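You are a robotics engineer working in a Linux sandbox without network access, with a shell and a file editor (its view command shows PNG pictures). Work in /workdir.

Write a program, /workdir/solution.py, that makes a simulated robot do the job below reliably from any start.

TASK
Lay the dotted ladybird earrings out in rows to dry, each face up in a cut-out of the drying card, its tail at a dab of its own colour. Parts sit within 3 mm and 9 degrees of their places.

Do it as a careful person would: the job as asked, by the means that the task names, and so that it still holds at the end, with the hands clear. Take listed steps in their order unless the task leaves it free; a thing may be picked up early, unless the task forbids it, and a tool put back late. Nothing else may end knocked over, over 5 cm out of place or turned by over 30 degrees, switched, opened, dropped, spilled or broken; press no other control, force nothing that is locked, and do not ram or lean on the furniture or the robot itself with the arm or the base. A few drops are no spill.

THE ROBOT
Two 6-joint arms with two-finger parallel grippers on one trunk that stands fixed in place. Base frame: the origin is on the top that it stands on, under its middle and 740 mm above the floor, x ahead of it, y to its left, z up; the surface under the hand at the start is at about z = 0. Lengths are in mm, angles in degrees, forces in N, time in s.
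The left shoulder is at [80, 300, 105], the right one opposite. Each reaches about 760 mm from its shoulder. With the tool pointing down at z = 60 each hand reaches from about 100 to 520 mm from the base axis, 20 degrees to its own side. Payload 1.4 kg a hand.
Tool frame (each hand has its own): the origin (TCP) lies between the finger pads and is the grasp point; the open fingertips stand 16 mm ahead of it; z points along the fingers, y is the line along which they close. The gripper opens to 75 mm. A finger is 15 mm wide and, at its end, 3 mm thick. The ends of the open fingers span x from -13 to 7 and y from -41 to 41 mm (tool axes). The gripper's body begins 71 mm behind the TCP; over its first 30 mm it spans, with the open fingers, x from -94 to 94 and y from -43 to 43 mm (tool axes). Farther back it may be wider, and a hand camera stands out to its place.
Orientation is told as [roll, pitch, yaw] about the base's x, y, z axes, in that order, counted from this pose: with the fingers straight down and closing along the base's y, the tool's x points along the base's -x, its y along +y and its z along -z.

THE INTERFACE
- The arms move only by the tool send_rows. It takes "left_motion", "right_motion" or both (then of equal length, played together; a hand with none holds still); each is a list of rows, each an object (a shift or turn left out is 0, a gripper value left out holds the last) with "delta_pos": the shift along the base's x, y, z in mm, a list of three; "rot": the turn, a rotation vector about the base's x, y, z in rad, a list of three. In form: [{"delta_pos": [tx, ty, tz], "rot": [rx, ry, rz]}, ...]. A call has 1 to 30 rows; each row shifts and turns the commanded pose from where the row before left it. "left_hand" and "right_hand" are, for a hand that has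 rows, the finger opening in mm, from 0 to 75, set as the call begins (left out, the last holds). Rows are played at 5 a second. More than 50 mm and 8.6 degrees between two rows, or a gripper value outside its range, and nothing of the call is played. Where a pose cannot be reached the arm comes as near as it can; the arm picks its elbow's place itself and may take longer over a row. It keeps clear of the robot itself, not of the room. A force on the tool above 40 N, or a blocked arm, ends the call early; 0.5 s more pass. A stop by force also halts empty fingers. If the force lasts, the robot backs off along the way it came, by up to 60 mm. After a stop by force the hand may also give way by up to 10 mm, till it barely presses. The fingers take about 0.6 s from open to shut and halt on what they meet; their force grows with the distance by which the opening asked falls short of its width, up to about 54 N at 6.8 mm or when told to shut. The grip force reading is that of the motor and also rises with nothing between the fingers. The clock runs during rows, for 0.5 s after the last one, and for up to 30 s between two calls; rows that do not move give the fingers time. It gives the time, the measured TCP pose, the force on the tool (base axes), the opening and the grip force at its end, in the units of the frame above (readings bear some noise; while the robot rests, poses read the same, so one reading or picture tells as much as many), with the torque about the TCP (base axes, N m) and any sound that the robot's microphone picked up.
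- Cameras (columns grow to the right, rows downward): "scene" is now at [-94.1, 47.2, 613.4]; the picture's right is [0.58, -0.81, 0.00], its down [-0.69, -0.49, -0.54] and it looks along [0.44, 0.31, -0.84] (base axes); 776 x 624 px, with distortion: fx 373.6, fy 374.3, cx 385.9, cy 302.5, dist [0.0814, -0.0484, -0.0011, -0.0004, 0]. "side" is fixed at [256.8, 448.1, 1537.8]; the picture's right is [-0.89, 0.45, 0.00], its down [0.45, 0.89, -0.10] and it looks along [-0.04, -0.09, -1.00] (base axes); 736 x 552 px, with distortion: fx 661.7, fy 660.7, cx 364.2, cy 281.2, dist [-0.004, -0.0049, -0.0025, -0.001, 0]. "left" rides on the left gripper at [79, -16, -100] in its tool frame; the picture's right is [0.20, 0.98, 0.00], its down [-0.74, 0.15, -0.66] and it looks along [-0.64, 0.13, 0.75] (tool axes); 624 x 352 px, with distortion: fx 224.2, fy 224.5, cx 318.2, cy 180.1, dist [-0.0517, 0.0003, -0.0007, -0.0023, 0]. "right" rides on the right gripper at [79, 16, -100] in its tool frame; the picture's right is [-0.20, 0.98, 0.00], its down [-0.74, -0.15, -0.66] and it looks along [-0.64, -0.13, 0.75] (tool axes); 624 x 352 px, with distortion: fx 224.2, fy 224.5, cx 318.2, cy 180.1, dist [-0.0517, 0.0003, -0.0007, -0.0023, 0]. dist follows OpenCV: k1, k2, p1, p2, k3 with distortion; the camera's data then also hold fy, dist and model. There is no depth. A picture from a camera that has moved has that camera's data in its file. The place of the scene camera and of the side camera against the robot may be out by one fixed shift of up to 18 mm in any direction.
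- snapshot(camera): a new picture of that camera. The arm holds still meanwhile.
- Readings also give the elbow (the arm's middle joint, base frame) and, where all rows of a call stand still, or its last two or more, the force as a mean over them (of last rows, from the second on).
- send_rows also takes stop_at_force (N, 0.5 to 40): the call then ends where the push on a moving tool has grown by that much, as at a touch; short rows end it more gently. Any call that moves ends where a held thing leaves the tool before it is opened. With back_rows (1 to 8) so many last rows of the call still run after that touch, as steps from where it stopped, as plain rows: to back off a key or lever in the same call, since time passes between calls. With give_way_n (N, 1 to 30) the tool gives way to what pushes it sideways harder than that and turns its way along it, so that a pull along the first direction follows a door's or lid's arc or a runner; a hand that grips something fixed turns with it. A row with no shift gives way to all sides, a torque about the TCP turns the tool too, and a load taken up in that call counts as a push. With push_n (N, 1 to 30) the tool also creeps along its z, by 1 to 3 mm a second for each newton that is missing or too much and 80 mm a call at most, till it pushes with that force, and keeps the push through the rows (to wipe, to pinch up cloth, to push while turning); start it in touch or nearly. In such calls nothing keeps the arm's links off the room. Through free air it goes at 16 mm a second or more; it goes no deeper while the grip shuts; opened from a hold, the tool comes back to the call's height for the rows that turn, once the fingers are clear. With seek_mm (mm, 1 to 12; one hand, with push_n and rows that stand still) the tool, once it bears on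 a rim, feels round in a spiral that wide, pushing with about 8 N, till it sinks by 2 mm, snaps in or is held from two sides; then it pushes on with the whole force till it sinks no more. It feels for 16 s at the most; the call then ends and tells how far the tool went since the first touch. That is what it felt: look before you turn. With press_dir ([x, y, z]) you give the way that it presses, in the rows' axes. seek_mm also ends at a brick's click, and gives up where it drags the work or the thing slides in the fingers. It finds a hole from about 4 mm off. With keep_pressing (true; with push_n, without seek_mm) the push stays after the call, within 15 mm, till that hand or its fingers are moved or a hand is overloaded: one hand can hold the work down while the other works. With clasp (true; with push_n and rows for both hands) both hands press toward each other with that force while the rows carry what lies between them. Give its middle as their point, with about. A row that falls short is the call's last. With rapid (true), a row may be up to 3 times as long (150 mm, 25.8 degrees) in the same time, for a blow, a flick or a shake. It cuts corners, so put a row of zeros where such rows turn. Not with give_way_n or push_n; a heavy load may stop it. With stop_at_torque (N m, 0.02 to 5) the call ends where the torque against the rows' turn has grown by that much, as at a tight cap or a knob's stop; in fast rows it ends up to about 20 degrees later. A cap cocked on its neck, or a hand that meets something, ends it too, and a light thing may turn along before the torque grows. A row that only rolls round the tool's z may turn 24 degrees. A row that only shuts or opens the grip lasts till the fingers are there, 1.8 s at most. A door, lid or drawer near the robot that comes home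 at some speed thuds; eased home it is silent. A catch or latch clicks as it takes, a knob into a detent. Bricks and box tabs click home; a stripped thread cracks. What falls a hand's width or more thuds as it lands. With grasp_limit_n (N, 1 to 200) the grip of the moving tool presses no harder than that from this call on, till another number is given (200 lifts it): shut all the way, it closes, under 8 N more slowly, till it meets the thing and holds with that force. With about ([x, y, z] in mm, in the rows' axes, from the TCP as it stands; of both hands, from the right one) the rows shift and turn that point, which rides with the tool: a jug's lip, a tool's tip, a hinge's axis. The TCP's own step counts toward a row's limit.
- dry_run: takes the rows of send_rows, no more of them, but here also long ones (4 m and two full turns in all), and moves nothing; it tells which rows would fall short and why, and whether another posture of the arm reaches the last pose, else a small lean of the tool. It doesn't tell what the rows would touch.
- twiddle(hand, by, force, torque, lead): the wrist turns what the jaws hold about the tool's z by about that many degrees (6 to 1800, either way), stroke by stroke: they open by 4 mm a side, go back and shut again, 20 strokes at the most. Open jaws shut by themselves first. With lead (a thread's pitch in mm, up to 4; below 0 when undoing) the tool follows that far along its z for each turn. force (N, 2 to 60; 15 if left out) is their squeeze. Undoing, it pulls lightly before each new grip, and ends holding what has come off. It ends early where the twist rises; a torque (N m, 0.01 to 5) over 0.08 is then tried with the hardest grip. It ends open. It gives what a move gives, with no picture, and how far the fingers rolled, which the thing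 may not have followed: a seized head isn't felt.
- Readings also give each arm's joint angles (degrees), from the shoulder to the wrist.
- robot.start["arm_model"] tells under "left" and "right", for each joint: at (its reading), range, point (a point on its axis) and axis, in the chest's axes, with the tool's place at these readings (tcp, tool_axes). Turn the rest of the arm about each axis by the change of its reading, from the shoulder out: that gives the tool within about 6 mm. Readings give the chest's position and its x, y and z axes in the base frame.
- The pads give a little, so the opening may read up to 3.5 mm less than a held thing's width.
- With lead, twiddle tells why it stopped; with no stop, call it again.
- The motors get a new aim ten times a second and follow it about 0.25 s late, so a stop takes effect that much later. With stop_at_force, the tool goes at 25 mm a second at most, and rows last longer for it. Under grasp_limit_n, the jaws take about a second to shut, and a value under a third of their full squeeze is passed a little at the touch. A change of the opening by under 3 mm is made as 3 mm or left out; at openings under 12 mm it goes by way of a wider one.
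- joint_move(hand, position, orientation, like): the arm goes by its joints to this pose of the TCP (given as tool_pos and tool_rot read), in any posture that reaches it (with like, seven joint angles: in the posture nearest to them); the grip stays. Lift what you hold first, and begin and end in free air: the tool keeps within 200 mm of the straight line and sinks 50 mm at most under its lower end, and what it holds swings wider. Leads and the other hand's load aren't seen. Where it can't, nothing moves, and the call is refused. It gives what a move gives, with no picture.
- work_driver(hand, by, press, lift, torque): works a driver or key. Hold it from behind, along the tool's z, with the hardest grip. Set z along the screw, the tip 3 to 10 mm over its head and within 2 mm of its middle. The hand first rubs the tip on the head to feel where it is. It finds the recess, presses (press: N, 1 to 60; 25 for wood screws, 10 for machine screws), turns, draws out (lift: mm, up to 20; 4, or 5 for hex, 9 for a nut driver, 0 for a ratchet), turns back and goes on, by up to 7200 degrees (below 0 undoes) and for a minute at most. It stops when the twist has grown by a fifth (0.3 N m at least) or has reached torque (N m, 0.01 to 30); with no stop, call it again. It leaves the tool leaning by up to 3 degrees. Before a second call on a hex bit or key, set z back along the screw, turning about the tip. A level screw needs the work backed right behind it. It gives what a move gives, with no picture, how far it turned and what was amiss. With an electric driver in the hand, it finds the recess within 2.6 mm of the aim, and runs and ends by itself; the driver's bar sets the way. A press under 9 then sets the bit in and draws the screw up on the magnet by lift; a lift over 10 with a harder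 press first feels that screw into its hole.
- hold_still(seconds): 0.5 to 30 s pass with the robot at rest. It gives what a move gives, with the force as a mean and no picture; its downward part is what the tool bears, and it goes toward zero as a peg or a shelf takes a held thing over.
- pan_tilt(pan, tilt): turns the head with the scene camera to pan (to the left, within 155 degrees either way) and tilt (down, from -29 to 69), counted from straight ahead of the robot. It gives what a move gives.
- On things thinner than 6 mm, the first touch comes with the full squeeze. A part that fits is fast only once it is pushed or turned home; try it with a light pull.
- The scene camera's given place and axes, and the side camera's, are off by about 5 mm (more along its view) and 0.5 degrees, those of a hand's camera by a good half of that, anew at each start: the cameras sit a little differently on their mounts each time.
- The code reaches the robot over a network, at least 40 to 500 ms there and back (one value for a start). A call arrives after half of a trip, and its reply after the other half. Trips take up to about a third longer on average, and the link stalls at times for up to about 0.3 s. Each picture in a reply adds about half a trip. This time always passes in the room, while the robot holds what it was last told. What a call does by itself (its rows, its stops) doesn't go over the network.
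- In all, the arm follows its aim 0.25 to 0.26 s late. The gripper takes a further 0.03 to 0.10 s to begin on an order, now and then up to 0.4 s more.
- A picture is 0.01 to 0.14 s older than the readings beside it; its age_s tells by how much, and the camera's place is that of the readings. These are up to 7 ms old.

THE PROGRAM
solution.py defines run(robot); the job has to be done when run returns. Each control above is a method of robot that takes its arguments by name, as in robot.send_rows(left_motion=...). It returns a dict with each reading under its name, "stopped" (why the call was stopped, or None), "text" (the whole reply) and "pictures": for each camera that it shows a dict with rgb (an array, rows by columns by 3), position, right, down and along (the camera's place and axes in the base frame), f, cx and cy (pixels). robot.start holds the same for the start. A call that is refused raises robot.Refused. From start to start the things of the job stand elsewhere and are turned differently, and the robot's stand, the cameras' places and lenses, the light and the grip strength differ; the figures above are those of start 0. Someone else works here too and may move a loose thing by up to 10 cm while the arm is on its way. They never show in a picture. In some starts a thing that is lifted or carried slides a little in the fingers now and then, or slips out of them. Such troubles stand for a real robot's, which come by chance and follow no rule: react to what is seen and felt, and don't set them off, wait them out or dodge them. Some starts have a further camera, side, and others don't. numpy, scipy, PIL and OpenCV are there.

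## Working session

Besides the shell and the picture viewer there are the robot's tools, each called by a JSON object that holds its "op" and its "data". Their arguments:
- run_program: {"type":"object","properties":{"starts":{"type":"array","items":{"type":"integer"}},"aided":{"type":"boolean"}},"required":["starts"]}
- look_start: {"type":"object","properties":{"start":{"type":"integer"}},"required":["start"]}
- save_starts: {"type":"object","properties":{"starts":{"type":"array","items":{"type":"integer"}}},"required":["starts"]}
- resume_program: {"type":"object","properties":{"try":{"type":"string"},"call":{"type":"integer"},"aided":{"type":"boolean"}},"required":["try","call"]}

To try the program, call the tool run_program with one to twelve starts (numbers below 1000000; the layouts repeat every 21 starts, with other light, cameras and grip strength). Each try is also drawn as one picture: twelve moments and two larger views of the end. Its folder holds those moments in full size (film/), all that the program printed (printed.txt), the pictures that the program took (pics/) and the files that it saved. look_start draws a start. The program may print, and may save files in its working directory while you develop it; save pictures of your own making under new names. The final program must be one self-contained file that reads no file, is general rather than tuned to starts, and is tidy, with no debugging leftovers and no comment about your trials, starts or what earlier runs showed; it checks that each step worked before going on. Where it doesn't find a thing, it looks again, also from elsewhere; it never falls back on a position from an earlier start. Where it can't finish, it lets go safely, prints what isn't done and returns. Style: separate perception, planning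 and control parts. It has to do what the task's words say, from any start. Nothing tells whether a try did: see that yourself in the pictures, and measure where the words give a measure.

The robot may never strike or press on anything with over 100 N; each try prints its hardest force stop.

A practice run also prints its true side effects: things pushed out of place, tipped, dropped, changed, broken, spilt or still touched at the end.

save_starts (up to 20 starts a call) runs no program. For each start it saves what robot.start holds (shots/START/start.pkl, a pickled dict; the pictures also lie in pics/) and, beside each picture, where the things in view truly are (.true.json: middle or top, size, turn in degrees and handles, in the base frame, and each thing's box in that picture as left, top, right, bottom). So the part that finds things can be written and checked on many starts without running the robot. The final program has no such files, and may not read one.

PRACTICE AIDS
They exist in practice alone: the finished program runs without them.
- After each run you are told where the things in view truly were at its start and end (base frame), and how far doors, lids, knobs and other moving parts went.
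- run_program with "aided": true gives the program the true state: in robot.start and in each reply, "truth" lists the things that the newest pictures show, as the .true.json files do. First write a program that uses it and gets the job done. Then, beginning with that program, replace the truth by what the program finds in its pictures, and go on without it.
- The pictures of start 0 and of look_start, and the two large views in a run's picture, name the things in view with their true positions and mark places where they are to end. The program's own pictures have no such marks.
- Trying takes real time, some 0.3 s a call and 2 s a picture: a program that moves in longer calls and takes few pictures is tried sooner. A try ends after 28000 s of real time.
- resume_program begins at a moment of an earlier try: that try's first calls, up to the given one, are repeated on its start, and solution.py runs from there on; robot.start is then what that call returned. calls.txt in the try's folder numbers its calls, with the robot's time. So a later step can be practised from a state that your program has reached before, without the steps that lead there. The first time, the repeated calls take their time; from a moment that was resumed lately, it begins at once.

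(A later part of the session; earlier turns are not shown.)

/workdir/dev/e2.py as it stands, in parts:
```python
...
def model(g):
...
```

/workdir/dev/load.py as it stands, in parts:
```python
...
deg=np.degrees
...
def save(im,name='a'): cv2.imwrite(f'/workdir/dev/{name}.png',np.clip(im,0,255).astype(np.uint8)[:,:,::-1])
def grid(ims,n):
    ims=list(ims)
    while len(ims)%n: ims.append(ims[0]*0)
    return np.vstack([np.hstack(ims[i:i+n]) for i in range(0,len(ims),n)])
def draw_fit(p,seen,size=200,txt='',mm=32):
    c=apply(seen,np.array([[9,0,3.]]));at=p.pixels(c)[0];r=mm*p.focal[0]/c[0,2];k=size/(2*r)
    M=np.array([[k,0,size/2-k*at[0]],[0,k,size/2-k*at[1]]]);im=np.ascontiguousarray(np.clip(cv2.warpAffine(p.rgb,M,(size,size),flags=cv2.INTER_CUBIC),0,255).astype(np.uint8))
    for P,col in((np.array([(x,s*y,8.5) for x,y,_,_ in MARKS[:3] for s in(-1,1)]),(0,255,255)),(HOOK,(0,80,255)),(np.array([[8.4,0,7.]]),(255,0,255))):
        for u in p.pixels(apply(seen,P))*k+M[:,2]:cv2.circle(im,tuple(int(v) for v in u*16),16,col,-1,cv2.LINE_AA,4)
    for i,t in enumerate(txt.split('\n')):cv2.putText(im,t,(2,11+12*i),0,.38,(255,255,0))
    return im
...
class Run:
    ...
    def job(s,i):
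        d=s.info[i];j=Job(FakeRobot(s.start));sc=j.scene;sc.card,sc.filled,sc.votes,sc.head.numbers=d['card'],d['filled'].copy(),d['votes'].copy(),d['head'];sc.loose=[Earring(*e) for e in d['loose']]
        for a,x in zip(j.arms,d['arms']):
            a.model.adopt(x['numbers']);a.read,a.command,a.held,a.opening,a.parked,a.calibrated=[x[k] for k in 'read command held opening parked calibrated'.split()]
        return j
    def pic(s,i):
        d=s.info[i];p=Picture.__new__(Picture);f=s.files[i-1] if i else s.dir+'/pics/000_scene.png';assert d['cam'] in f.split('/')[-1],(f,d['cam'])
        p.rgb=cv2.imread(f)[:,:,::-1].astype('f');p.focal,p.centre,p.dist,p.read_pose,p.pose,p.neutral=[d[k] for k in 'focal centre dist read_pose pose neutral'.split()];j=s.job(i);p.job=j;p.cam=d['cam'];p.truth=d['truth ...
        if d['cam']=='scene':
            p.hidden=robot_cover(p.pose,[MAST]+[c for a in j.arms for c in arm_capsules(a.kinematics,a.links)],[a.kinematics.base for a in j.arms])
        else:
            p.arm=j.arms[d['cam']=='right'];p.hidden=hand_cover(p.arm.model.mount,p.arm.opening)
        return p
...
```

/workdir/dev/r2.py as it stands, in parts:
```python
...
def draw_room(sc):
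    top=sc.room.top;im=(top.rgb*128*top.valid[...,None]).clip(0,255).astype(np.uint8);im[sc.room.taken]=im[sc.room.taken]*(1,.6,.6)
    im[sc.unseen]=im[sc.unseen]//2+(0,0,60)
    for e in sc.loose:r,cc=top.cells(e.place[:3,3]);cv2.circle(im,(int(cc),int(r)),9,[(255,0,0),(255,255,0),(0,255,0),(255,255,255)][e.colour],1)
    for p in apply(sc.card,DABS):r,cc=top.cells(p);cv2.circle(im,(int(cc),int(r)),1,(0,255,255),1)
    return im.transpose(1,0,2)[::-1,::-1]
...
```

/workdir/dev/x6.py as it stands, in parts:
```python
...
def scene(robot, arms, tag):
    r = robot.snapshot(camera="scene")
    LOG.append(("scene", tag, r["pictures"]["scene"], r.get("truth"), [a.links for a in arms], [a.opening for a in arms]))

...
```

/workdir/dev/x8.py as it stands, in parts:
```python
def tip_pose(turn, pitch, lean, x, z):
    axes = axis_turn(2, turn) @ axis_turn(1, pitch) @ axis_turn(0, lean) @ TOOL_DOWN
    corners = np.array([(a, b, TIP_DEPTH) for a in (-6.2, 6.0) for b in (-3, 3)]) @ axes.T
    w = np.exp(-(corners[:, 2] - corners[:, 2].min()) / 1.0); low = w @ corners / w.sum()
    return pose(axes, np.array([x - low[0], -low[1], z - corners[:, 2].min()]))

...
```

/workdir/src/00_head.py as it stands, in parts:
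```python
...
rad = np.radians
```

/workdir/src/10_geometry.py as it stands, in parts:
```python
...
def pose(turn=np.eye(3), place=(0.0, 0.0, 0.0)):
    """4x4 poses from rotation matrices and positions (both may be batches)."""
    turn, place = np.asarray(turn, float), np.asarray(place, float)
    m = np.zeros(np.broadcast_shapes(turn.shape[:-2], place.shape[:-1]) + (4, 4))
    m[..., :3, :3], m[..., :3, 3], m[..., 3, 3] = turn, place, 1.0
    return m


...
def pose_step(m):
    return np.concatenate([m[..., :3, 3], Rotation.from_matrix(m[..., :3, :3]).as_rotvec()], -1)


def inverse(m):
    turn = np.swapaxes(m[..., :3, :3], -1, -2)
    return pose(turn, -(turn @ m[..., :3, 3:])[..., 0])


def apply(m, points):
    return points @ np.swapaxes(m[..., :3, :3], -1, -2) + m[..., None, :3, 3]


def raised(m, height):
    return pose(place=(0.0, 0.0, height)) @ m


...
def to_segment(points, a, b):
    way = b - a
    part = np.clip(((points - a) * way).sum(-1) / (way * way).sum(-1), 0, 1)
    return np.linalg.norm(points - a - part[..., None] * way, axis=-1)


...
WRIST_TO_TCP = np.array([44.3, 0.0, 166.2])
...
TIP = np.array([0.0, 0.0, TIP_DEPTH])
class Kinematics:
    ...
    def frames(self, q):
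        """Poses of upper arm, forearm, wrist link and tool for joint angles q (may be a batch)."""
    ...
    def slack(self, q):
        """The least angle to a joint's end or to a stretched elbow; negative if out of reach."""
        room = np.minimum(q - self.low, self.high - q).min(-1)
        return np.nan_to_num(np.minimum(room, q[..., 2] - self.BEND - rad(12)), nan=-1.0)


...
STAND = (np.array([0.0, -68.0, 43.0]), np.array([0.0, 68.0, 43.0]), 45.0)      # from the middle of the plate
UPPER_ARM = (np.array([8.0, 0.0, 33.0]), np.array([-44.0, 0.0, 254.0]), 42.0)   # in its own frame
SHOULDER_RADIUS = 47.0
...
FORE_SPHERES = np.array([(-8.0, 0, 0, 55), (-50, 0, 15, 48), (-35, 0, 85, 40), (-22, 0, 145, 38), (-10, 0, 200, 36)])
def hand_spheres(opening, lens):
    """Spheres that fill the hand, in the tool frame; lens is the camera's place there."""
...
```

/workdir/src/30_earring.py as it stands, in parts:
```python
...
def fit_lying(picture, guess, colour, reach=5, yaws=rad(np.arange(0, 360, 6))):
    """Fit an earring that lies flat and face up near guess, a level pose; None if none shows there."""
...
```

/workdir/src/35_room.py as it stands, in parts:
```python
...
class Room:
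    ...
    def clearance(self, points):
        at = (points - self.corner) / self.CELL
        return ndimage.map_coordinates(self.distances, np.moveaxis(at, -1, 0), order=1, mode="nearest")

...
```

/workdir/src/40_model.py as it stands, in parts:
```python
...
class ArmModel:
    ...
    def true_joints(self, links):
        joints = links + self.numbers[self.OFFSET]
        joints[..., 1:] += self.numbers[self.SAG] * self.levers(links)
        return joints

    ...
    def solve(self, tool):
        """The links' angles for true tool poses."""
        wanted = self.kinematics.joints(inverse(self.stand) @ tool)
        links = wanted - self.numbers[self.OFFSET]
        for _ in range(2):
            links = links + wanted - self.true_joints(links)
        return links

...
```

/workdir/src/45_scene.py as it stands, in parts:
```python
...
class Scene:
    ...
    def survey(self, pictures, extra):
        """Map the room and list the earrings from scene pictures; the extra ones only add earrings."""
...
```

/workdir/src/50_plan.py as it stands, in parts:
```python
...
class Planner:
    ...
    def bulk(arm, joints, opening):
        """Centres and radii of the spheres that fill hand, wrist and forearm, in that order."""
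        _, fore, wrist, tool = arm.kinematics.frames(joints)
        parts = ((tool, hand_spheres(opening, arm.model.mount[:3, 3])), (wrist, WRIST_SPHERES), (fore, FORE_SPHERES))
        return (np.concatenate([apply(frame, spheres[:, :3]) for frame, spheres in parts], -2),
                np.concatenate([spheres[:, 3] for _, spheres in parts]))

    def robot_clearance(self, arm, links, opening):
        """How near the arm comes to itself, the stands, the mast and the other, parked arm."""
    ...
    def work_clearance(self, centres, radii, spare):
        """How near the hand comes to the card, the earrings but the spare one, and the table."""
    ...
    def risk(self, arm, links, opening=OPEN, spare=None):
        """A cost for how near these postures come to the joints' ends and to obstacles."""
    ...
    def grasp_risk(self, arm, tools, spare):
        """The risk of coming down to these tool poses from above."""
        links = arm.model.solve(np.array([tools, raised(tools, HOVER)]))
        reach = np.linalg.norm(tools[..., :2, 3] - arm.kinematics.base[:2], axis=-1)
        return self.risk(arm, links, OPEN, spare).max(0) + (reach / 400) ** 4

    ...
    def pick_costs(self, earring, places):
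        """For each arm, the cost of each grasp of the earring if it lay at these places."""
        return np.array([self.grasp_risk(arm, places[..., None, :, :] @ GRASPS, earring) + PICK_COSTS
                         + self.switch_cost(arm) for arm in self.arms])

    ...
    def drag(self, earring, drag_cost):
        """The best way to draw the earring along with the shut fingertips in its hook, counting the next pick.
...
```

```bash
cd /workdir && cat > dev/h9.py <<'E'
exec(open('/workdir/dev/load.py').read())
exec(open('/workdir/dev/x8.py').read().split('def true_of')[0])
R=Run('021_start19');job=R.job(72);pl=job.planner;a=job.arms[1];e=[x for x in job.scene.loose if x.colour==0][0]
print(deg(a.model.numbers[:6]),a.model.numbers[a.model.STAND],e.place[:3,3])
def parts(arm,links):
    centres,radii=pl.bulk(arm,links,0.)
    count=len(radii)-len(FORE_SPHERES)-2
    hand=apply(inverse(arm.kinematics.frames(links)[0]),centres[:,:count])
    foot=arm.kinematics.base*(1,1,0)
    D=dict(upper=to_segment(hand,*UPPER_ARM[:2])-UPPER_ARM[2]-radii[:count],sh=np.linalg.norm(hand,axis=-1)-SHOULDER_RADIUS-radii[:count],stand=to_segment(centres,foot+STAND[0],foot+STAND[1])-STAND[2]-radii,ball=to_segment(centres,foot+(0,0,104),foot+(0,0,106))-57-radii)
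    return {k:(round(v.min()),int(v.argmin())) for k,v in D.items()}
def best(off,pitches,leans):
    N=np.array([(t,p,l) for t in range(0,360,10) for p in pitches for l in leans]);G=np.array([tip_pose(*rad(n),off,0) for n in N]);T=e.place@G
    q=a.model.solve(np.array([T,raised(T,20)]));ok=(a.kinematics.slack(q)>rad(5)).all(0);cl=np.full(len(T),-99.)
    cen,rr=pl.bulk(a,a.model.true_joints(q[0,ok]),0.);low=(cen[...,2]-rr)[:,8:].min(1);L=np.zeros(len(T));L[ok]=low
    cl[ok]=np.where(low>4,np.minimum(pl.robot_clearance(a,q[0,ok],0.),pl.robot_clearance(a,q[1,ok],0.)),-99)
    print(off,pitches,leans)
    for i in np.argsort(-cl)[:4]:print('    ',N[i],'cl %.1f low %.1f'%(cl[i],L[i]),deg(q[0,i]).round(),parts(a,q[:1,i]),'lead',(apply(G[i],-WRIST_TO_TCP[None])[0]-(off,0,0))[:2].round())
P=(-45,-38,-29,-20,-10,0,10,20,29,33,37)
best(23,P,(0,));best(27,P,(0,));best(26,P,(10,-10));best(26,P,(20,-20));best(26,P,(30,-30));best(26,P,(40,-40))
print(deg(a.kinematics.low),deg(a.kinematics.high))
E
python3 dev/h9.py; sed -n '52,54p;59p' runs/021_start19/trace.txt
```

```text
[ 0.27  0.32 -0.01  0.1   1.11 -1.58] [-8.02  2.83 -1.47  0.   -0.02] [ 112.13 -335.78    0.  ]
23 (-45, -38, -29, -20, -10, 0, 10, 20, 29, 33, 37) (0,)
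     [300  33   0] cl 24.3 low 8.2 [-49.  10. 136.  66.  -9.  16.] {'upper': (24, 34), 'sh': (41, 34), 'stand': (30, 27), 'ball': (44, 34)} lead [  66. -114.]
     [300  29   0] cl 21.9 low 10.6 [-48.   5. 138.  65.  -9.  17.] {'upper': (22, 34), 'sh': (36, 34), 'stand': (28, 27), 'ball': (38, 34)} lead [  61. -105.]
     [290  33   0] cl 21.3 low 8.5 [-54.   8. 138.  65. -11.  19.] {'upper': (30, 34), 'sh': (38, 27), 'stand': (21, 27), 'ball': (47, 27)} lead [  45. -123.]
     [290  29   0] cl 20.1 low 10.7 [-53.   3. 140.  64. -11.  21.] {'upper': (29, 34), 'sh': (32, 27), 'stand': (20, 27), 'ball': (41, 27)} lead [  42. -114.]
27 (-45, -38, -29, -20, -10, 0, 10, 20, 29, 33, 37) (0,)
     [300  33   0] cl 27.7 low 8.1 [-48.  10. 135.  66. -10.  16.] {'upper': (28, 34), 'sh': (44, 34), 'stand': (33, 27), 'ball': (48, 34)} lead [  66. -114.]
     [300  29   0] cl 25.2 low 10.6 [-47.   6. 137.  65.  -9.  18.] {'upper': (25, 34), 'sh': (39, 34), 'stand': (31, 27), 'ball': (42, 34)} lead [  61. -105.]
     [290  33   0] cl 24.9 low 8.4 [-54.   9. 137.  65. -12.  20.] {'upper': (33, 34), 'sh': (40, 27), 'stand': (25, 27), 'ball': (49, 27)} lead [  45. -123.]
     [290  29   0] cl 23.6 low 10.6 [-53.   4. 139.  64. -11.  22.] {'upper': (32, 34), 'sh': (35, 27), 'stand': (24, 27), 'ball': (44, 27)} lead [  42. -114.]
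26 (-45, -38, -29, -20, -10, 0, 10, 20, 29, 33, 37) (10, -10)
     [300  29 -10] cl 37.5 low 9.6 [-39.   9. 135.  67.  -3.  24.] {'upper': (38, 34), 'sh': (46, 27), 'stand': (41, 14), 'ball': (54, 34)} lead [ 87. -89.]
     [290  29 -10] cl 36.2 low 9.8 [-45.   8. 136.  67.  -5.  28.] {'upper': (45, 34), 'sh': (41, 27), 'stand': (36, 27), 'ball': (51, 27)} lead [  70. -103.]
     [300  20 -10] cl 32.5 low 14.1 [-36.  -1. 139.  64.  -1.  28.] {'upper': (35, 34), 'sh': (34, 27), 'stand': (38, 14), 'ball': (43, 27)} lead [ 75. -69.]
     [280  29 -10] cl 29.3 low 10.1 [-51.   6. 138.  66.  -8.  32.] {'upper': (42, 27), 'sh': (35, 27), 'stand': (29, 27), 'ball': (45, 27)} lead [  51. -113.]
26 (-45, -38, -29, -20, -10, 0, 10, 20, 29, 33, 37) (20, -20)
     [300  20 -20] cl 37.1 low 12.7 [-29.   5. 136.  67.   4.  35.] {'upper': (46, 27), 'sh': (41, 27), 'stand': (43, 2), 'ball': (51, 27)} lead [100. -52.]
     [290  20 -20] cl 37.0 low 12.7 [-34.   5. 136.  67.   2.  40.] {'upper': (43, 27), 'sh': (38, 27), 'stand': (43, 10), 'ball': (48, 27)} lead [ 89. -68.]
     [310  20 -20] cl 35.7 low 12.6 [-24.   5. 136.  67.   7.  31.] {'upper': (38, 34), 'sh': (43, 27), 'stand': (41, 2), 'ball': (48, 34)} lead [107. -34.]
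     [280  20 -20] cl 33.9 low 12.8 [-40.   4. 137.  67.   0.  44.] {'upper': (41, 27), 'sh': (35, 27), 'stand': (43, 14), 'ball': (45, 27)} lead [ 76. -83.]
26 (-45, -38, -29, -20, -10, 0, 10, 20, 29, 33, 37) (30, -30)
     [280  20 -30] cl 40.0 low 7.8 [-34.  12. 133.  71.   4.  49.] {'upper': (47, 27), 'sh': (46, 27), 'stand': (45, 2), 'ball': (56, 27)} lead [103. -74.]
     [270  20 -30] cl 39.4 low 8.1 [-39.  11. 134.  71.   2.  53.] {'upper': (45, 27), 'sh': (44, 27), 'stand': (46, 8), 'ball': (54, 27)} lead [ 89. -90.]
     [290  20 -30] cl 38.2 low 7.5 [-28.  12. 133.  71.   7.  46.] {'upper': (48, 27), 'sh': (48, 27), 'stand': (43, 2), 'ball': (58, 27)} lead [114. -55.]
     [260  20 -30] cl 37.2 low 8.4 [-45.  10. 135.  71.  -1.  56.] {'upper': (43, 27), 'sh': (41, 27), 'stand': (38, 12), 'ball': (50, 27)} lead [  72. -104.]
26 (-45, -38, -29, -20, -10, 0, 10, 20, 29, 33, 37) (40, -40)
     [260  10 -40] cl 41.4 low 11.5 [-36.  15. 131.  75.   5.  70.] {'upper': (49, 27), 'sh': (51, 27), 'stand': (46, 8), 'ball': (60, 27)} lead [102. -82.]
     [270  10 -40] cl 41.0 low 11.5 [-30.  15. 131.  75.   8.  66.] {'upper': (49, 27), 'sh': (51, 27), 'stand': (47, 0), 'ball': (61, 27)} lead [115. -63.]
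     [270   0 -40] cl 40.4 low 14.5 [-25.  12. 132.  75.  12.  76.] {'upper': (48, 27), 'sh': (48, 27), 'stand': (46, 0), 'ball': (57, 27)} lead [115. -44.]
     [280   0 -40] cl 40.3 low 14.5 [-20.  12. 133.  74.  15.  72.] {'upper': (47, 27), 'sh': (46, 27), 'stand': (46, 2), 'ball': (56, 27)} lead [121. -24.]
[-148.  -88.    2.  -88.  -88. -118.] [173. 118. 175.  88.  88. 118.]
 216 p 72   322s   REPLY dry_run right hand would fall short: row 14, 15 (row 14: the arm would meet the robot's body; short by 4.0 mm and 1.0 degrees; no clear posture reaches the last pose from here; it does with the tool turned by [-12.0, 9.0, 0.0] degrees about the base axes)
 217 p 72   322s   REPLY dry_run right hand would fall short: row 25, 26, 27, 28, 29 (row 25: the arm would meet the robot's body; short by 4.0 mm and 2.0 degrees; no clear posture reaches the last pose from here; it does with the tool turned by [-12.0, 9.0, 0.0] degrees about the base axes)
 218 p 72   322s   REPLY dry_run right hand would fall short: row 16, 17 (row 16: the arm would meet the robot's body; short by 3.0 mm and 1.0 degrees; no clear posture reaches the last pose from here; it does with the tool turned by [-12.0, 9.0, 0.0] degrees about the base axes)
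 224 p 73   335s    REPLY dry_run right hand would fall short: row 3 (row 3: the arm would meet the robot's body; short by 5.0 mm and 0.0 degrees; another posture of the arm reaches the last pose)
```

```bash
cd /workdir && cat >> dev/h9.py <<'E'
print()
for n in ((300,29,0),(300,33,0),(15,33,0),(300,29,-10),(290,20,-20)):
  G=tip_pose(*rad(n),23,0) 
  for h in (0,20,36,50):
    q=a.model.solve(raised(e.place@G,h))[None];print(n,h,deg(q[0]).round(),parts(a,q),pl.robot_clearance(a,q,30.).round(),pl.risk(a,q,30.,e).round(1))
x=pl.drag(e,7);print(x.cost,pl.pick_costs(e,x.spot).min())
print(hand_spheres(30,a.model.mount[:3,3])[[27,34]])
E
sed -i 's/^best(23/#best(23/' dev/h9.py; python3 dev/h9.py; cat dev/k7.py | head -50; ls dev/k*.py; head -c 1500 dev/x7.py
```

```text
[ 0.27  0.32 -0.01  0.1   1.11 -1.58] [-8.02  2.83 -1.47  0.   -0.02] [ 112.13 -335.78    0.  ]
[-148.  -88.    2.  -88.  -88. -118.] [173. 118. 175.  88.  88. 118.]

exec(open('/workdir/dev/k2.py').read().split("if __name__")[0])
r=np.array([pl.robot_clearance(job.arms[h],q[None],op)[0] for h,op,q,*_ in B]);print(np.percentile(r,[.5,2,16,50,84,98,99.5]))
dev/k1.py
dev/k2.py
dev/k3.py
dev/k4.py
dev/k5.py
dev/k6.py
dev/k7.py

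def probe(robot, arm, count, seed):
    rng = np.random.default_rng(seed); k = arm.kinematics; n = 0
    while n < count:
        mast = n % 5 == 0
        a = rng.uniform(-np.pi, np.pi); d = np.array([np.cos(a), np.sin(a)])
        centre = np.array([-10., 0]) if mast else k.base[:2] + (0, rng.uniform(-70, 70))
        at = centre + 70 * d
        if at[0] < -50: continue
        axes = axis_turn(2, rng.uniform(-np.pi, np.pi)) @ axis_turn(1, rad(rng.uniform(-32, 32))) @ axis_turn(0, rad(rng.choice([0, rng.uniform(-12, 12), rng.uniform(-35, 35)]))) @ TOOL_DOWN
        T = pose(axes, np.r_[at, rng.choice([0, 0, rng.uniform(-5, 45)])] - axes @ TIP)
        Q = k.joints(np.array([pose(place=(*(d * f), 0)) @ T for f in np.linspace(96, -30, 22)]))
        good = k.slack(Q) > rad(2)
        if not good[:14].all(): continue
        Q = Q[:22 if good.all() else good.argmin()]
        c = JOB.planner.robot_clearance(arm, Q, 30.)
        if c[0] < 8 or c.min() > 0: continue
        first = np.argmax(c < 0)
        if first > 10 and rng.random() < .0: continue
        far = k.stance(Q[0]); far[1] += 60; far[2] += 30; far = k.posture(far)
        if not k.slack(far) > rad(2): continue
        Q = np.vstack([np.linspace(arm.command, far, 7)[1:], Q])
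        if JOB.planner.robot_clearance(arm, Q[:6], 30.).min() < 5: continue
        try: r = robot.dry_run(**{arm.hand + "_motion": arm.rows(Q)})["text"]
        except robot.Refused as e: r = "refused " + str(e)
        LOG.append(("dry", arTraceback (most recent call last):
  File "/workdir/dev/h9.py", line 26, in <module>
    q=a.model.solve(raised(e.place@G,h))[None];print(n,h,deg(q[0]).round(),parts(a,q),pl.robot_clearance(a,q,30.).round(),pl.risk(a,q,30.,e).round(1))
                                                                                                                          ~~~~~~~^^^^^^^^^^^
  File "/workdir/src/50_plan.py", line 136, in risk
    + nearness((room.wall_clearance(centres) - radii).min(-1) - doubt, 2, 35, 7)
                ^^^^^^^^^^^^^^^^^^^
AttributeError: 'NoneType' object has no attribute 'wall_clearance'
```

```bash
cd /workdir && cat >> dev/load.py <<'E'
def with_room(R,i):
    """job at picture i, with the room from the last survey before it"""
    job=R.job(i);S=[k for k in R.info if 0<k<=i and R.info[k]['cam']=='scene'][-3:];L=job.scene.loose;job.scene.loose=[]
    job.scene.survey([R.pic(k) for k in S],[]);job.scene.loose=L;return job
E
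sed -i 's/job=R.job(72)/job=with_room(R,72)/' dev/h9.py; python3 dev/h9.py
```

```text
[ 0.27  0.32 -0.01  0.1   1.11 -1.58] [-8.02  2.83 -1.47  0.   -0.02] [ 112.13 -335.78    0.  ]
[-148.  -88.    2.  -88.  -88. -118.] [173. 118. 175.  88.  88. 118.]

(300, 29, 0) 0 [-48.   5. 138.  65.  -9.  17.] {'upper': (22, 34), 'sh': (36, 34), 'stand': (28, 27), 'ball': (38, 34)} [17.] [1126.2]
(300, 29, 0) 20 [-48.   2. 136.  70.  -9.  17.] {'upper': (26, 34), 'sh': (34, 14), 'stand': (36, 14), 'ball': (43, 14)} [22.] [1103.5]
(300, 29, 0) 36 [-48.  -0. 134.  75.  -9.  17.] {'upper': (30, 34), 'sh': (30, 14), 'stand': (36, 2), 'ball': (40, 14)} [22.] [1096.8]
(300, 29, 0) 50 [-48.  -2. 132.  78.  -9.  17.] {'upper': (34, 14), 'sh': (30, 14), 'stand': (37, 2), 'ball': (38, 10)} [21.] [1096.5]
(300, 33, 0) 0 [-49.  10. 136.  66.  -9.  16.] {'upper': (24, 34), 'sh': (41, 34), 'stand': (30, 27), 'ball': (44, 34)} [18.] [1134.3]
(300, 33, 0) 20 [-48.   7. 134.  72.  -9.  16.] {'upper': (28, 34), 'sh': (38, 14), 'stand': (37, 14), 'ball': (46, 14)} [23.] [1113.1]
(300, 33, 0) 36 [-48.   4. 132.  76.  -9.  16.] {'upper': (32, 34), 'sh': (34, 14), 'stand': (36, 2), 'ball': (43, 14)} [22.] [1101.3]
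(300, 33, 0) 50 [-48.   2. 130.  79.  -9.  16.] {'upper': (35, 14), 'sh': (32, 10), 'stand': (38, 2), 'ball': (40, 10)} [23.] [1100.2]
(15, 33, 0) 0 [ -5.  11. 136.  67.   7. -11.] {'upper': (-14, 34), 'sh': (12, 34), 'stand': (36, 3), 'ball': (17, 34)} [-14.] [1035.9]
(15, 33, 0) 20 [ -5.   7. 134.  72.   7. -11.] {'upper': (-9, 34), 'sh': (26, 34), 'stand': (30, 3), 'ball': (29, 34)} [-9.] [1027.3]
(15, 33, 0) 36 [ -5.   5. 132.  76.   7. -11.] {'upper': (-5, 34), 'sh': (34, 15), 'stand': (29, 3), 'ball': (40, 34)} [-5.] [1019.8]
(15, 33, 0) 50 [ -5.   3. 130.  80.   7. -11.] {'upper': (0, 34), 'sh': (29, 11), 'stand': (30, 3), 'ball': (36, 3)} [0.] [13.7]
(300, 29, -10) 0 [-40.   8. 136.  67.  -3.  24.] {'upper': (35, 34), 'sh': (44, 27), 'stand': (38, 14), 'ball': (51, 34)} [26.] [1094.7]
(300, 29, -10) 20 [-40.   5. 133.  72.  -3.  24.] {'upper': (38, 34), 'sh': (38, 14), 'stand': (35, 2), 'ball': (47, 14)} [22.] [1066.]
(300, 29, -10) 36 [-40.   3. 131.  76.  -3.  24.] {'upper': (39, 27), 'sh': (35, 14), 'stand': (34, 2), 'ball': (43, 10)} [21.] [1047.]
(300, 29, -10) 50 [-40.   2. 129.  80.  -3.  24.] {'upper': (35, 14), 'sh': (31, 10), 'stand': (36, 2), 'ball': (39, 2)} [22.] [1043.3]
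(290, 20, -20) 0 [-35.   4. 137.  67.   3.  39.] {'upper': (41, 27), 'sh': (36, 27), 'stand': (40, 10), 'ball': (45, 27)} [27.] [1063.1]
(290, 20, -20) 20 [-35.   1. 135.  72.   3.  39.] {'upper': (35, 27), 'sh': (34, 14), 'stand': (36, 2), 'ball': (43, 14)} [22.] [1045.7]
(290, 20, -20) 36 [-35.  -1. 132.  77.   2.  39.] {'upper': (33, 27), 'sh': (32, 14), 'stand': (35, 2), 'ball': (41, 14)} [22.] [1037.6]
(290, 20, -20) 50 [-34.  -2. 130.  80.   2.  39.] {'upper': (33, 27), 'sh': (30, 10), 'stand': (36, 2), 'ball': (39, 10)} [19.] [26.3]
29.253619474720427 7.110095047402426
[[  -6.    -29.    -72.     16.  ]
 [  81.07   19.9  -109.58   18.  ]]
```

```bash
cd /workdir && cat > dev/u4.py <<'E'
exec(open('/workdir/dev/r2.py').read().split("if __name__")[0])
R=Run('021_start19');job=with_room(R,72);im=draw_room(job.scene);print(job.scene.room.walls)
a=cv2.resize(R.pic(63).rgb,(740,595));b=cv2.resize(R.pic(72).rgb,(740,417))
im=cv2.resize(np.ascontiguousarray(im),(1480,670));save(np.vstack([im,np.hstack([a,np.vstack([b,np.zeros((595-417,740,3))])])]))
E
python3 dev/u4.py
```

```text
[inf, np.float64(427.5)]
```

View /workdir/dev/a.png

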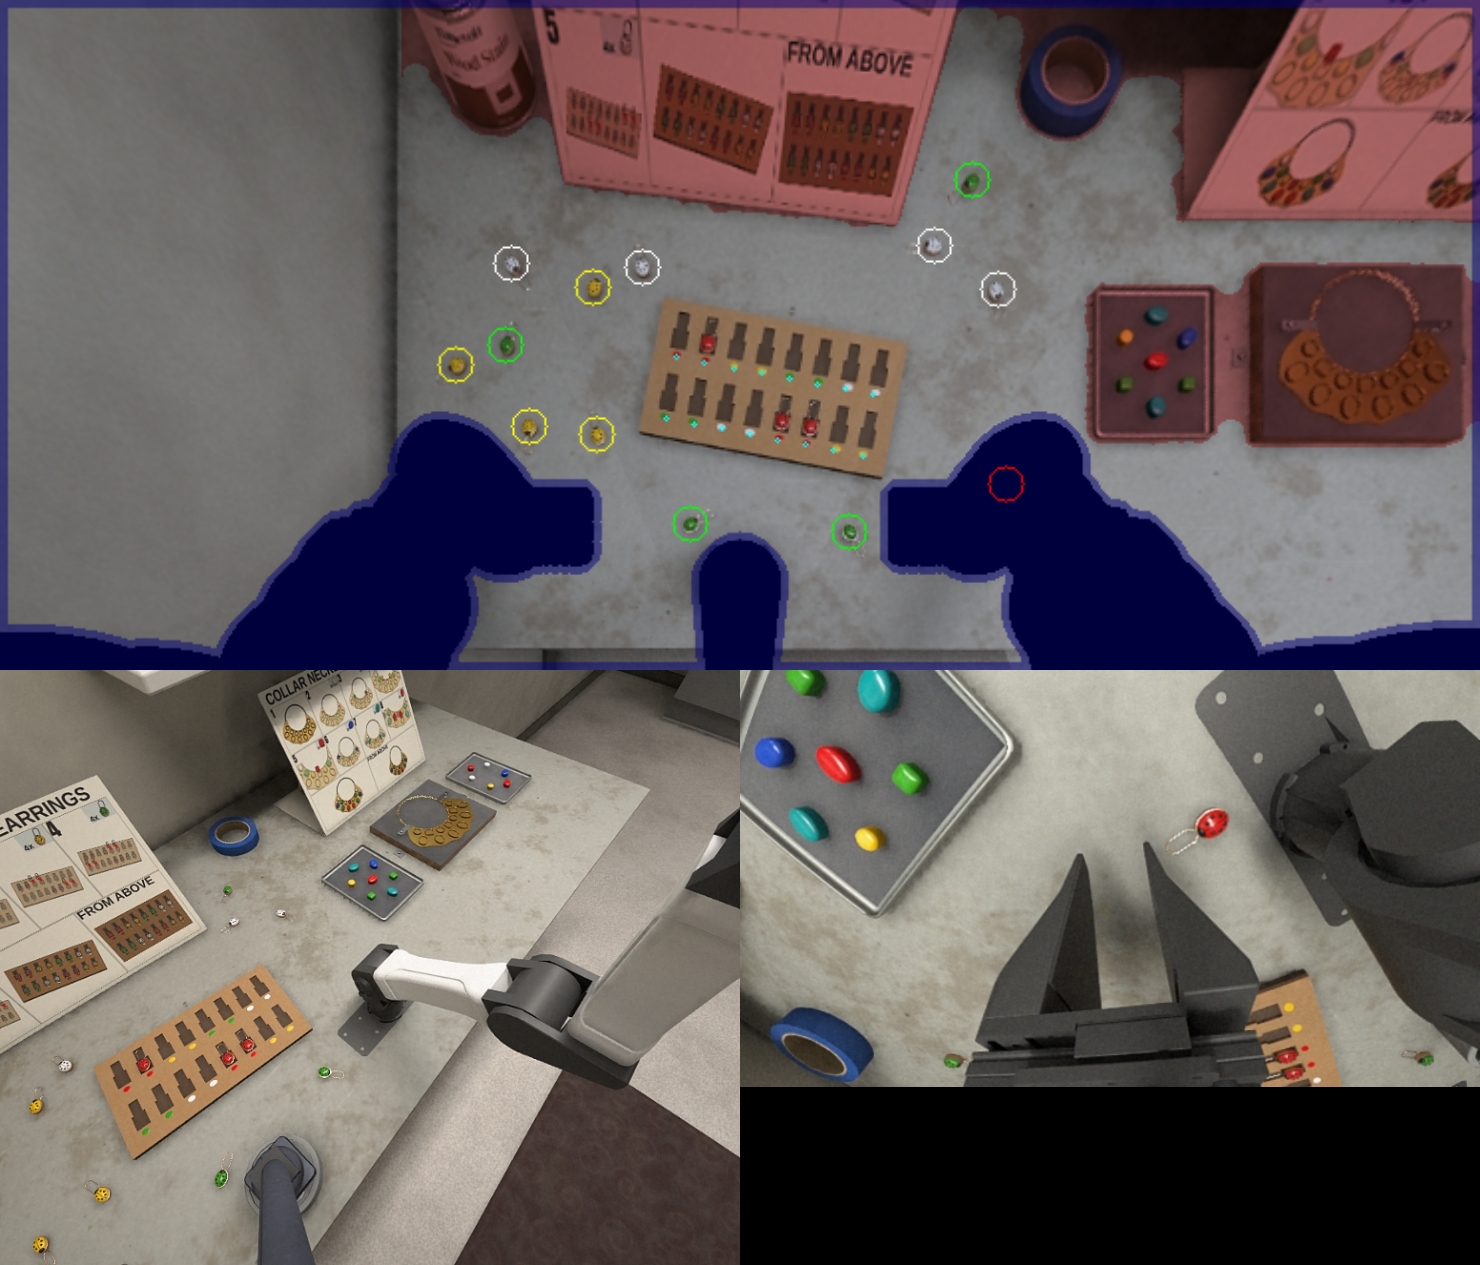

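```bash
cd /workdir && python3 - <<'E'
s=open('dev/h9.py').read().split("def best")[0]
s+='''
def terms(q):
    cen,rr=pl.bulk(a,a.model.true_joints(q),30.);cen=apply(a.model.stand,cen);room=job.scene.room;c=room.clearance(cen)-rr
    return 'robot',pl.robot_clearance(a,q,30.).round(),'room',c.min(-1).round(),c.argmin(-1),'work',pl.work_clearance(cen,rr,e).round(),'slack',deg(a.kinematics.slack(q)).round()
for off,leans in ((23,(0,)),(25,(0,)),(25,(10,-10)),(25,(20,-20)),(25,(30,-30))):
    N=np.array([(t,p,l) for t in range(0,360,15) for p in (-38,-29,-20,-10,0,10,20,29,33) for l in leans]);G=np.array([tip_pose(*rad(n),off,0) for n in N])
    r=pl.grasp_risk(a,e.place@G,e);print(off,leans)
    for i in np.argsort(r)[:4]:
        q=a.model.solve(np.array([e.place@G[i],raised(e.place@G[i],36)]));print('   ',N[i],'%.1f'%r[i],*terms(q),parts(a,q[1:]),(apply(G[i],-WRIST_TO_TCP[None])[0]-(off,0,0))[:2].round())
'''
open('dev/h10.py','w').write(s)
E
python3 dev/h10.py
```

```text
[ 0.27  0.32 -0.01  0.1   1.11 -1.58] [-8.02  2.83 -1.47  0.   -0.02] [ 112.13 -335.78    0.  ]
23 (0,)
    [60 29  0] 14.6 robot [-1. -1.] room [88. 88.] [2 2] work [ 7. 43.] slack [26. 15.] {'upper': (7, 34), 'sh': (3, 30), 'stand': (28, 3), 'ball': (12, 30)} [ 61. 105.]
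    [270  33   0] 40.8 robot [ 3. 11.] room [-20. -20.] [37 37] work [ 5. 41.] slack [24. 14.] {'upper': (21, 27), 'sh': (18, 27), 'stand': (24, 12), 'ball': (28, 27)} [  -0. -131.]
    [270  29   0] 43.7 robot [4. 8.] room [-23. -23.] [37 37] work [ 7. 43.] slack [25. 15.] {'upper': (18, 27), 'sh': (15, 27), 'stand': (25, 12), 'ball': (24, 27)} [  -0. -122.]
    [300   0   0] 44.4 robot [4. 2.] room [-22. -22.] [37 37] work [18. 54.] slack [24. 20.] {'upper': (18, 27), 'sh': (5, 27), 'stand': (35, 10), 'ball': (14, 27)} [ 22. -38.]
25 (0,)
    [60 29  0] 12.9 robot [0. 1.] room [87. 87.] [2 2] work [ 7. 43.] slack [26. 15.] {'upper': (8, 34), 'sh': (5, 30), 'stand': (30, 3), 'ball': (14, 30)} [ 61. 105.]
    [345  33   0] 22.9 robot [-1.  7.] room [ 4. 15.] [37 37] work [ 5. 41.] slack [20. 11.] {'upper': (7, 34), 'sh': (39, 11), 'stand': (32, 2), 'ball': (46, 3)} [127. -34.]
    [270  33   0] 42.0 robot [ 5. 12.] room [-22. -22.] [37 37] work [ 5. 41.] slack [25. 14.] {'upper': (22, 27), 'sh': (20, 27), 'stand': (26, 23), 'ball': (29, 27)} [  -0. -131.]
    [300   0   0] 42.9 robot [5. 4.] room [-23. -22.] [37 37] work [18. 54.] slack [24. 20.] {'upper': (19, 27), 'sh': (6, 27), 'stand': (37, 10), 'ball': (15, 27)} [ 22. -38.]
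25 (10, -10)
    [45 20 10] 4.0 robot [10. 10.] room [65. 65.] [27 27] work [ 8. 44.] slack [24. 14.] {'upper': (19, 34), 'sh': (21, 30), 'stand': (29, 3), 'ball': (30, 30)} [90. 47.]
    [60 29 10] 5.2 robot [15.  8.] room [81. 81.] [34 34] work [ 4. 40.] slack [23. 13.] {'upper': (19, 30), 'sh': (18, 30), 'stand': (30, 3), 'ball': (27, 30)} [87. 89.]
    [45 29 10] 6.9 robot [ 7. 15.] room [71. 71.] [27 27] work [ 4. 40.] slack [22. 13.] {'upper': (15, 34), 'sh': (27, 15), 'stand': (30, 3), 'ball': (36, 15)} [107.  64.]
    [315   0 -10] 7.1 robot [12. 12.] room [12. 12.] [16 16] work [15. 51.] slack [27. 19.] {'upper': (21, 34), 'sh': (17, 14), 'stand': (37, 2), 'ball': (25, 34)} [ 53. -10.]
25 (20, -20)
    [45 20 20] 0.4 robot [25. 18.] room [52. 52.] [27 27] work [ 4. 40.] slack [21. 11.] {'upper': (29, 30), 'sh': (29, 15), 'stand': (30, 3), 'ball': (39, 15)} [110.  24.]
    [30 10 20] 2.0 robot [15. 16.] room [22. 31.] [37 37] work [ 8. 44.] slack [23. 13.] {'upper': (23, 34), 'sh': (25, 15), 'stand': (31, 3), 'ball': (35, 15)} [ 90. -18.]
    [60 20 20] 2.1 robot [23. 13.] room [52. 52.] [34 34] work [ 4. 40.] slack [21. 11.] {'upper': (23, 30), 'sh': (25, 30), 'stand': (30, 3), 'ball': (34, 30)} [100.  52.]
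    [45 10 20] 2.4 robot [22. 13.] room [48. 48.] [27 27] work [ 8. 44.] slack [22. 12.] {'upper': (24, 30), 'sh': (25, 15), 'stand': (30, 3), 'ball': (34, 30)} [91.  6.]
25 (30, -30)
    [330   0 -30] 0.3 robot [21. 19.] room [39. 39.] [16 16] work [ 6. 42.] slack [25. 15.] {'upper': (26, 34), 'sh': (23, 14), 'stand': (34, 2), 'ball': (29, 34)} [83. 55.]
    [315   0 -30] 0.8 robot [26. 19.] room [23. 23.] [16 16] work [ 6. 42.] slack [23. 13.] {'upper': (28, 27), 'sh': (26, 14), 'stand': (35, 2), 'ball': (35, 14)} [94. 32.]
    [60  0 30] 1.1 robot [27. 19.] room [25. 25.] [34 34] work [ 6. 42.] slack [18.  8.] {'upper': (29, 30), 'sh': (32, 15), 'stand': (34, 3), 'ball': (42, 30)} [99. -6.]
    [330  10 -30] 1.4 robot [23. 24.] room [35. 35.] [16 16] work [ 3. 39.] slack [23. 13.] {'upper': (25, 34), 'sh': (27, 14), 'stand': (31, 2), 'ball': (36, 14)} [102.  44.]
```

```bash
cd /workdir && for s in 0 3 6 10 14 15; do echo "== $s"; grep -B7 "! pick" runs/021_start$s/trace.txt | grep -v "inspect\|is_seated\|find_earring\|seat \|survey\|look_round\|card (" | cut -c1-190; done
```

```text
== 0
 201 p 66   289s   transfer -> T[left g(-0,-0) cost 0.4 slot 15 spot False] 0.1s
 204 p 67   293s   pick left yellow(29 618 0 48°) h1 (0 0 16 180°)
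 207 p 67   297s    settle 1 [-1.54 -0.68  0.82 -0.21 -0.01 -0.1 ] [-0.46  0.63  0.6   0.02 -0.42  0.05]
 214 p 68   304s    settle 1 [-1.68 -0.75 -0.97 -0.31  0.09  0.09] [ 0.1   1.23  0.13  0.12 -0.52  0.24]
 218 p 69   309s    ! pick Setback("the fingers don't come to the earring's middle")
== 3
 594 p169   912s   transfer -> T[left g(-154,29) cost 13.2 slot 11 spot False] 0.6s
 598 p170   922s   pick left white(418 276 0 32°) h1 (-3 -2 17 26°)
 602 p170   928s    settle 2 [-1.91  0.66  0.42 -0.27  0.   -0.25] [-1.44 -1.09  0.47 -0.32  0.07 -0.73]
 608 p171   936s    settle 0 [-0.96  0.35  0.22 -0.26 -0.36  0.13] [-0.96  0.35  0.22 -0.26 -0.36  0.13]
 612 p172   941s    ! pick Setback("the fingers don't come to the earring's middle")
== 6
 788 p245  1276s   transfer -> T[right g(180,-45) cost 11.7 slot None spot (260 -160 0 144°)] 0.5s
 791 p246  1284s   pick right white(462 -227 0 171°) h1 (8 -0 16 -0°)
 794 p246  1289s    settle 1 [ 0.93  2.3  -0.27  0.15 -0.36 -0.1 ] [ 1.43 -0.78  0.18 -0.51 -0.47  0.51]
 800 p247  1297s    settle 0 [ 0.23 -0.77  1.54 -0.37  0.22  0.17] [ 0.23 -0.77  1.54 -0.37  0.22  0.17]
 804 p248  1303s    ! pick Setback("the fingers don't come to the earring's middle")
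== 10
 367 p105   554s  lay_out 2
 370 p106   561s   transfer -> T[left g(-0,-0) cost 2.5 slot 9 spot False] 0.1s
 374 p107   570s   pick left green(28 439 0 -157°) h1 (0 0 16 180°)
 376 p107   573s    settle 0 [ 1.3   0.43 -0.72  0.27  0.13  0.32] [ 1.3   0.43 -0.72  0.27  0.13  0.32]
 380 p108   578s    ! pick Setback("the fingers didn't close on the earring")
== 14
  62 p 17   132s  lay_out 0
  65 p 18   137s   transfer -> T[left g(-0,20) cost 10.2 slot 12 spot False] 0.4s
  68 p 19   144s   pick left red(26 169 0 -51°) h1 (1 0 17 180°)
  70 p 19   146s    REPLY send_rows (None, ['left_ft_force: [-1.5, -0.3, 2.7]', 'left_finger_force: 0.1', "left hand out of reach, approached as far as the arm can: row 3 (row 3: the arm wou
  70 p 19   146s    ! pick Halted('the arm fell short')
--
 598 p186   914s   transfer -> T[left g(13,-38) cost 20.8 slot None spot (140 500 0 96°)] 0.4s
 601 p187   922s   pick left white(500 707 0 20°) h1 (-6 -1 16 -167°)
 606 p187   929s    settle 3 [ 0.02 -1.37 -4.75  0.05  0.43  0.19] [-0.43 -0.08  1.11  0.58  0.87  0.57]
 618 p188   944s    settle 6 [ 1.45 -2.57 -4.58 -0.36  0.55 -0.04] [-0.62 -0.51 -4.05  0.52  1.12  0.4 ]
 623 p189   952s    ! pick Setback("the fingers don't come to the earring's middle")
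--
 640 p193   993s   transfer -> T[left g(-0,-45) cost 29.6 slot None spot (140 500 0 96°)] 0.4s
 644 p194  1003s   pick left white(499 708 0 21°) h3 (-8 0 16 180°)
 650 p194  1012s    settle 4 [ 0.09 -2.7   3.33  0.38 -0.1  -0.42] [ 0.21  0.17  2.44  0.93 -0.04  0.68]
 657 p195  1021s    settle 0 [-0.71 -0.27 -1.37 -0.2   0.06  0.07] [-0.71 -0.27 -1.37 -0.2   0.06  0.07]
 661 p196  1026s    ! pick Setback("the fingers don't come to the earring's middle")
--
 678 p200  1067s   transfer -> T[left g(-0,-45) cost 41.8 slot None spot (140 500 0 96°)] 0.4s
 681 p201  1075s   pick left white(501 701 0 24°) h5 (-8 0 16 180°)
 683 p201  1078s    settle 0 [-0.14 -0.79  1.26 -0.22  0.1  -0.01] [-0.14 -0.79  1.26 -0.22  0.1  -0.01]
 690 p202  1087s    settle 0 [ 0.05 -1.24  0.75  0.04 -0.18 -0.07] [ 0.05 -1.24  0.75  0.04 -0.18 -0.07]
 694 p203  1092s    ! pick Setback("the fingers don't come to the earring's middle")
== 15
 214 p 65   307s   transfer -> T[right g(78,-45) cost 23.8 slot None spot (120 -80 0 48°)] 0.6s
 218 p 66   316s   pick right yellow(450 99 0 -87°) h1 (-2 -8 16 -102°)
 220 p 66   319s    settle 0 [-0.28 -0.48 -2.06 -0.32 -0.32 -0.09] [-0.28 -0.48 -2.06 -0.32 -0.32 -0.09]
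 227 p 67   327s    settle 1 [ 2.52 -2.08 -6.05 -0.3  -0.75 -0.1 ] [-0.69  0.39 -0.96  0.55  0.07 -0.  ]
 231 p 68   332s    ! pick Setback("the fingers didn't close on the earring")
```

```bash
cd /workdir && cat > dev/u5.py <<'E'
exec(open('/workdir/dev/load.py').read())
ims=[]
for s,I in ((0,(68,69)),(3,(171,172)),(6,(247,248)),(10,(107,108)),(14,(188,189,195,196,202,203)),(15,(67,68))):
    R=Run('021_start%d'%s)
    for i in I:
        p=R.pic(i);a=p.arm;tip=apply(a.tool,TIP[None])[0];e=min(p.job.scene.loose,key=lambda e:np.linalg.norm(e.place[:2,3]-tip[:2]))
        pl=raised(e.place,tip[2]-0 if tip[2]<9 else 0)
        f=fit_lying(p,pl,e.colour,5,rad([-8,-4,0,4,8]))
        seen=f.seen if f else inverse(p.pose)@pl
        d=pose_step(inverse(e.place)@p.pose@seen)
        ims.append(draw_fit(p,seen,230,'%d:%d %s\nd %s\ntip %s op%.0f'%(s,i,'p%.2f s%.2f'%(f.pattern,f.score) if f else 'none',d[:3].round(1),apply(inverse(e.place),tip[None])[0].round(1),a.opening)))
save(grid(ims,8))
E
python3 dev/u5.py; python3 - <<'E'
exec(open('/workdir/dev/load.py').read())
for s,h,a,b in ((0,'left',206,219),(10,'left',375,383),(15,'right',219,234),(3,'left',601,613)):
  R=Run('021_start%d'%s);print(s)
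  for l in R.log:
    if l[0]=='move' and a<l[1]<b: print(l[1],l[2][h+'_tool_pos'],l[2][h+'_tool_rot'],l[2][h+'_ft_force'],l[2][h+'_opening'],l[2][h+'_finger_force'])
E
```

```text
0
207 [22.3, 637.5, 27.9] [3.5, -3.1, 47.7] [0.9, 2.1, 0.7] 30.3 0.1
208 [23.1, 635.3, 23.0] [3.3, -2.6, 47.5] [0.7, 0.6, 1.7] 30.2 0.0
209 [22.3, 634.8, 23.3] [3.2, -2.6, 47.7] [1.3, 1.8, -0.4] 30.3 0.2
211 [22.2, 634.2, 29.4] [3.2, -2.6, 47.7] [0.6, 0.6, -0.7] 30.3 0.0
213 [22.7, 636.2, 26.4] [3.2, -2.6, 47.6] [-0.9, 1.2, -0.4] 30.3 0.0
214 [22.4, 638.5, 27.7] [3.6, -3.2, 47.7] [0.3, 2.2, 0.6] 30.3 0.0
215 [23.3, 634.4, 22.9] [3.5, -2.5, 47.5] [-0.3, -3.9, 1.7] 30.3 0.1
216 [22.8, 633.9, 23.3] [3.4, -2.5, 47.6] [0.6, 1.3, -0.2] 30.3 0.0
218 [23.0, 632.8, 28.1] [3.4, -2.4, 47.5] [0.9, 1.4, -1.4] 30.3 0.1
10
376 [16.4, 452.6, 22.9] [-0.9, -0.9, -156.6] [-0.5, 0.7, -0.6] 30.2 0.1
377 [16.7, 451.4, 18.4] [-1.0, -1.0, -156.6] [1.1, -1.9, 3.0] 30.2 0.1
378 [16.3, 451.1, 18.6] [-0.9, -0.9, -156.5] [0.8, 1.8, -0.8] 30.2 0.0
380 [16.2, 451.2, 18.7] [-0.9, -0.9, -156.4] [2.6, 1.2, -0.5] 0.0 37.0
381 [16.0, 451.2, 18.7] [-1.0, -0.9, -156.4] [1.5, 1.8, -1.2] 30.0 0.0
382 [16.5, 451.1, 56.6] [-1.7, -1.0, -156.4] [2.2, -0.3, -0.2] 30.0 0.0
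15
220 [435.7, 106.1, 18.4] [2.7, -43.2, -11.8] [-2.8, -2.3, -0.5] 30.4 0.1
221 [438.0, 106.8, 15.6] [3.4, -43.6, -12.1] [3.5, 5.0, 0.6] 30.4 0.0
222 [438.7, 107.6, 17.6] [3.7, -43.7, -12.3] [-4.6, -7.1, -1.7] 30.4 0.1
224 [437.3, 107.4, 18.0] [3.4, -43.6, -11.9] [-0.3, -0.5, -1.1] 30.4 0.0
226 [428.0, 104.7, 16.5] [2.4, -43.5, -5.9] [1.6, 3.5, 0.0] 30.4 0.0
227 [429.7, 107.7, 21.2] [3.7, -44.1, -6.7] [0.1, -1.4, -1.8] 30.4 0.1
228 [430.2, 107.3, 19.1] [4.0, -43.8, -7.1] [1.5, 3.4, 1.5] 30.4 0.0
229 [430.2, 107.4, 19.5] [4.1, -43.8, -7.1] [1.1, 2.3, 0.3] 30.4 0.0
231 [430.3, 107.4, 19.6] [4.1, -43.9, -7.1] [0.3, 1.8, -0.3] 0.0 36.8
232 [430.3, 107.3, 19.8] [4.1, -43.9, -7.1] [1.3, 0.6, 0.3] 29.9 0.0
233 [429.5, 106.1, 52.6] [3.7, -43.7, -6.9] [-0.3, -1.5, -2.5] 29.9 0.1
3
602 [410.2, 283.2, 18.4] [-0.3, 27.2, -122.3] [4.1, -2.6, -1.3] 30.5 0.2
603 [408.1, 284.9, 13.5] [-0.4, 27.6, -121.4] [-3.4, 2.2, 0.7] 30.5 0.4
604 [407.9, 284.0, 13.6] [-0.3, 27.6, -121.5] [3.3, -2.0, -1.9] 30.5 0.1
606 [408.0, 283.4, 22.0] [0.5, 27.7, -121.2] [-1.2, 1.1, -0.5] 30.5 0.1
608 [410.1, 284.3, 17.8] [-0.3, 27.6, -121.0] [-2.3, 1.8, -1.6] 30.5 0.1
609 [408.4, 284.7, 13.2] [-0.7, 27.6, -121.3] [-1.5, 1.0, 1.3] 30.2 0.0
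610 [408.2, 283.9, 13.7] [-0.6, 27.6, -121.4] [3.8, -0.2, -0.5] 30.5 0.1
612 [409.3, 282.2, 22.2] [-0.1, 27.7, -121.3] [3.5, -0.7, 1.3] 30.5 0.1
```

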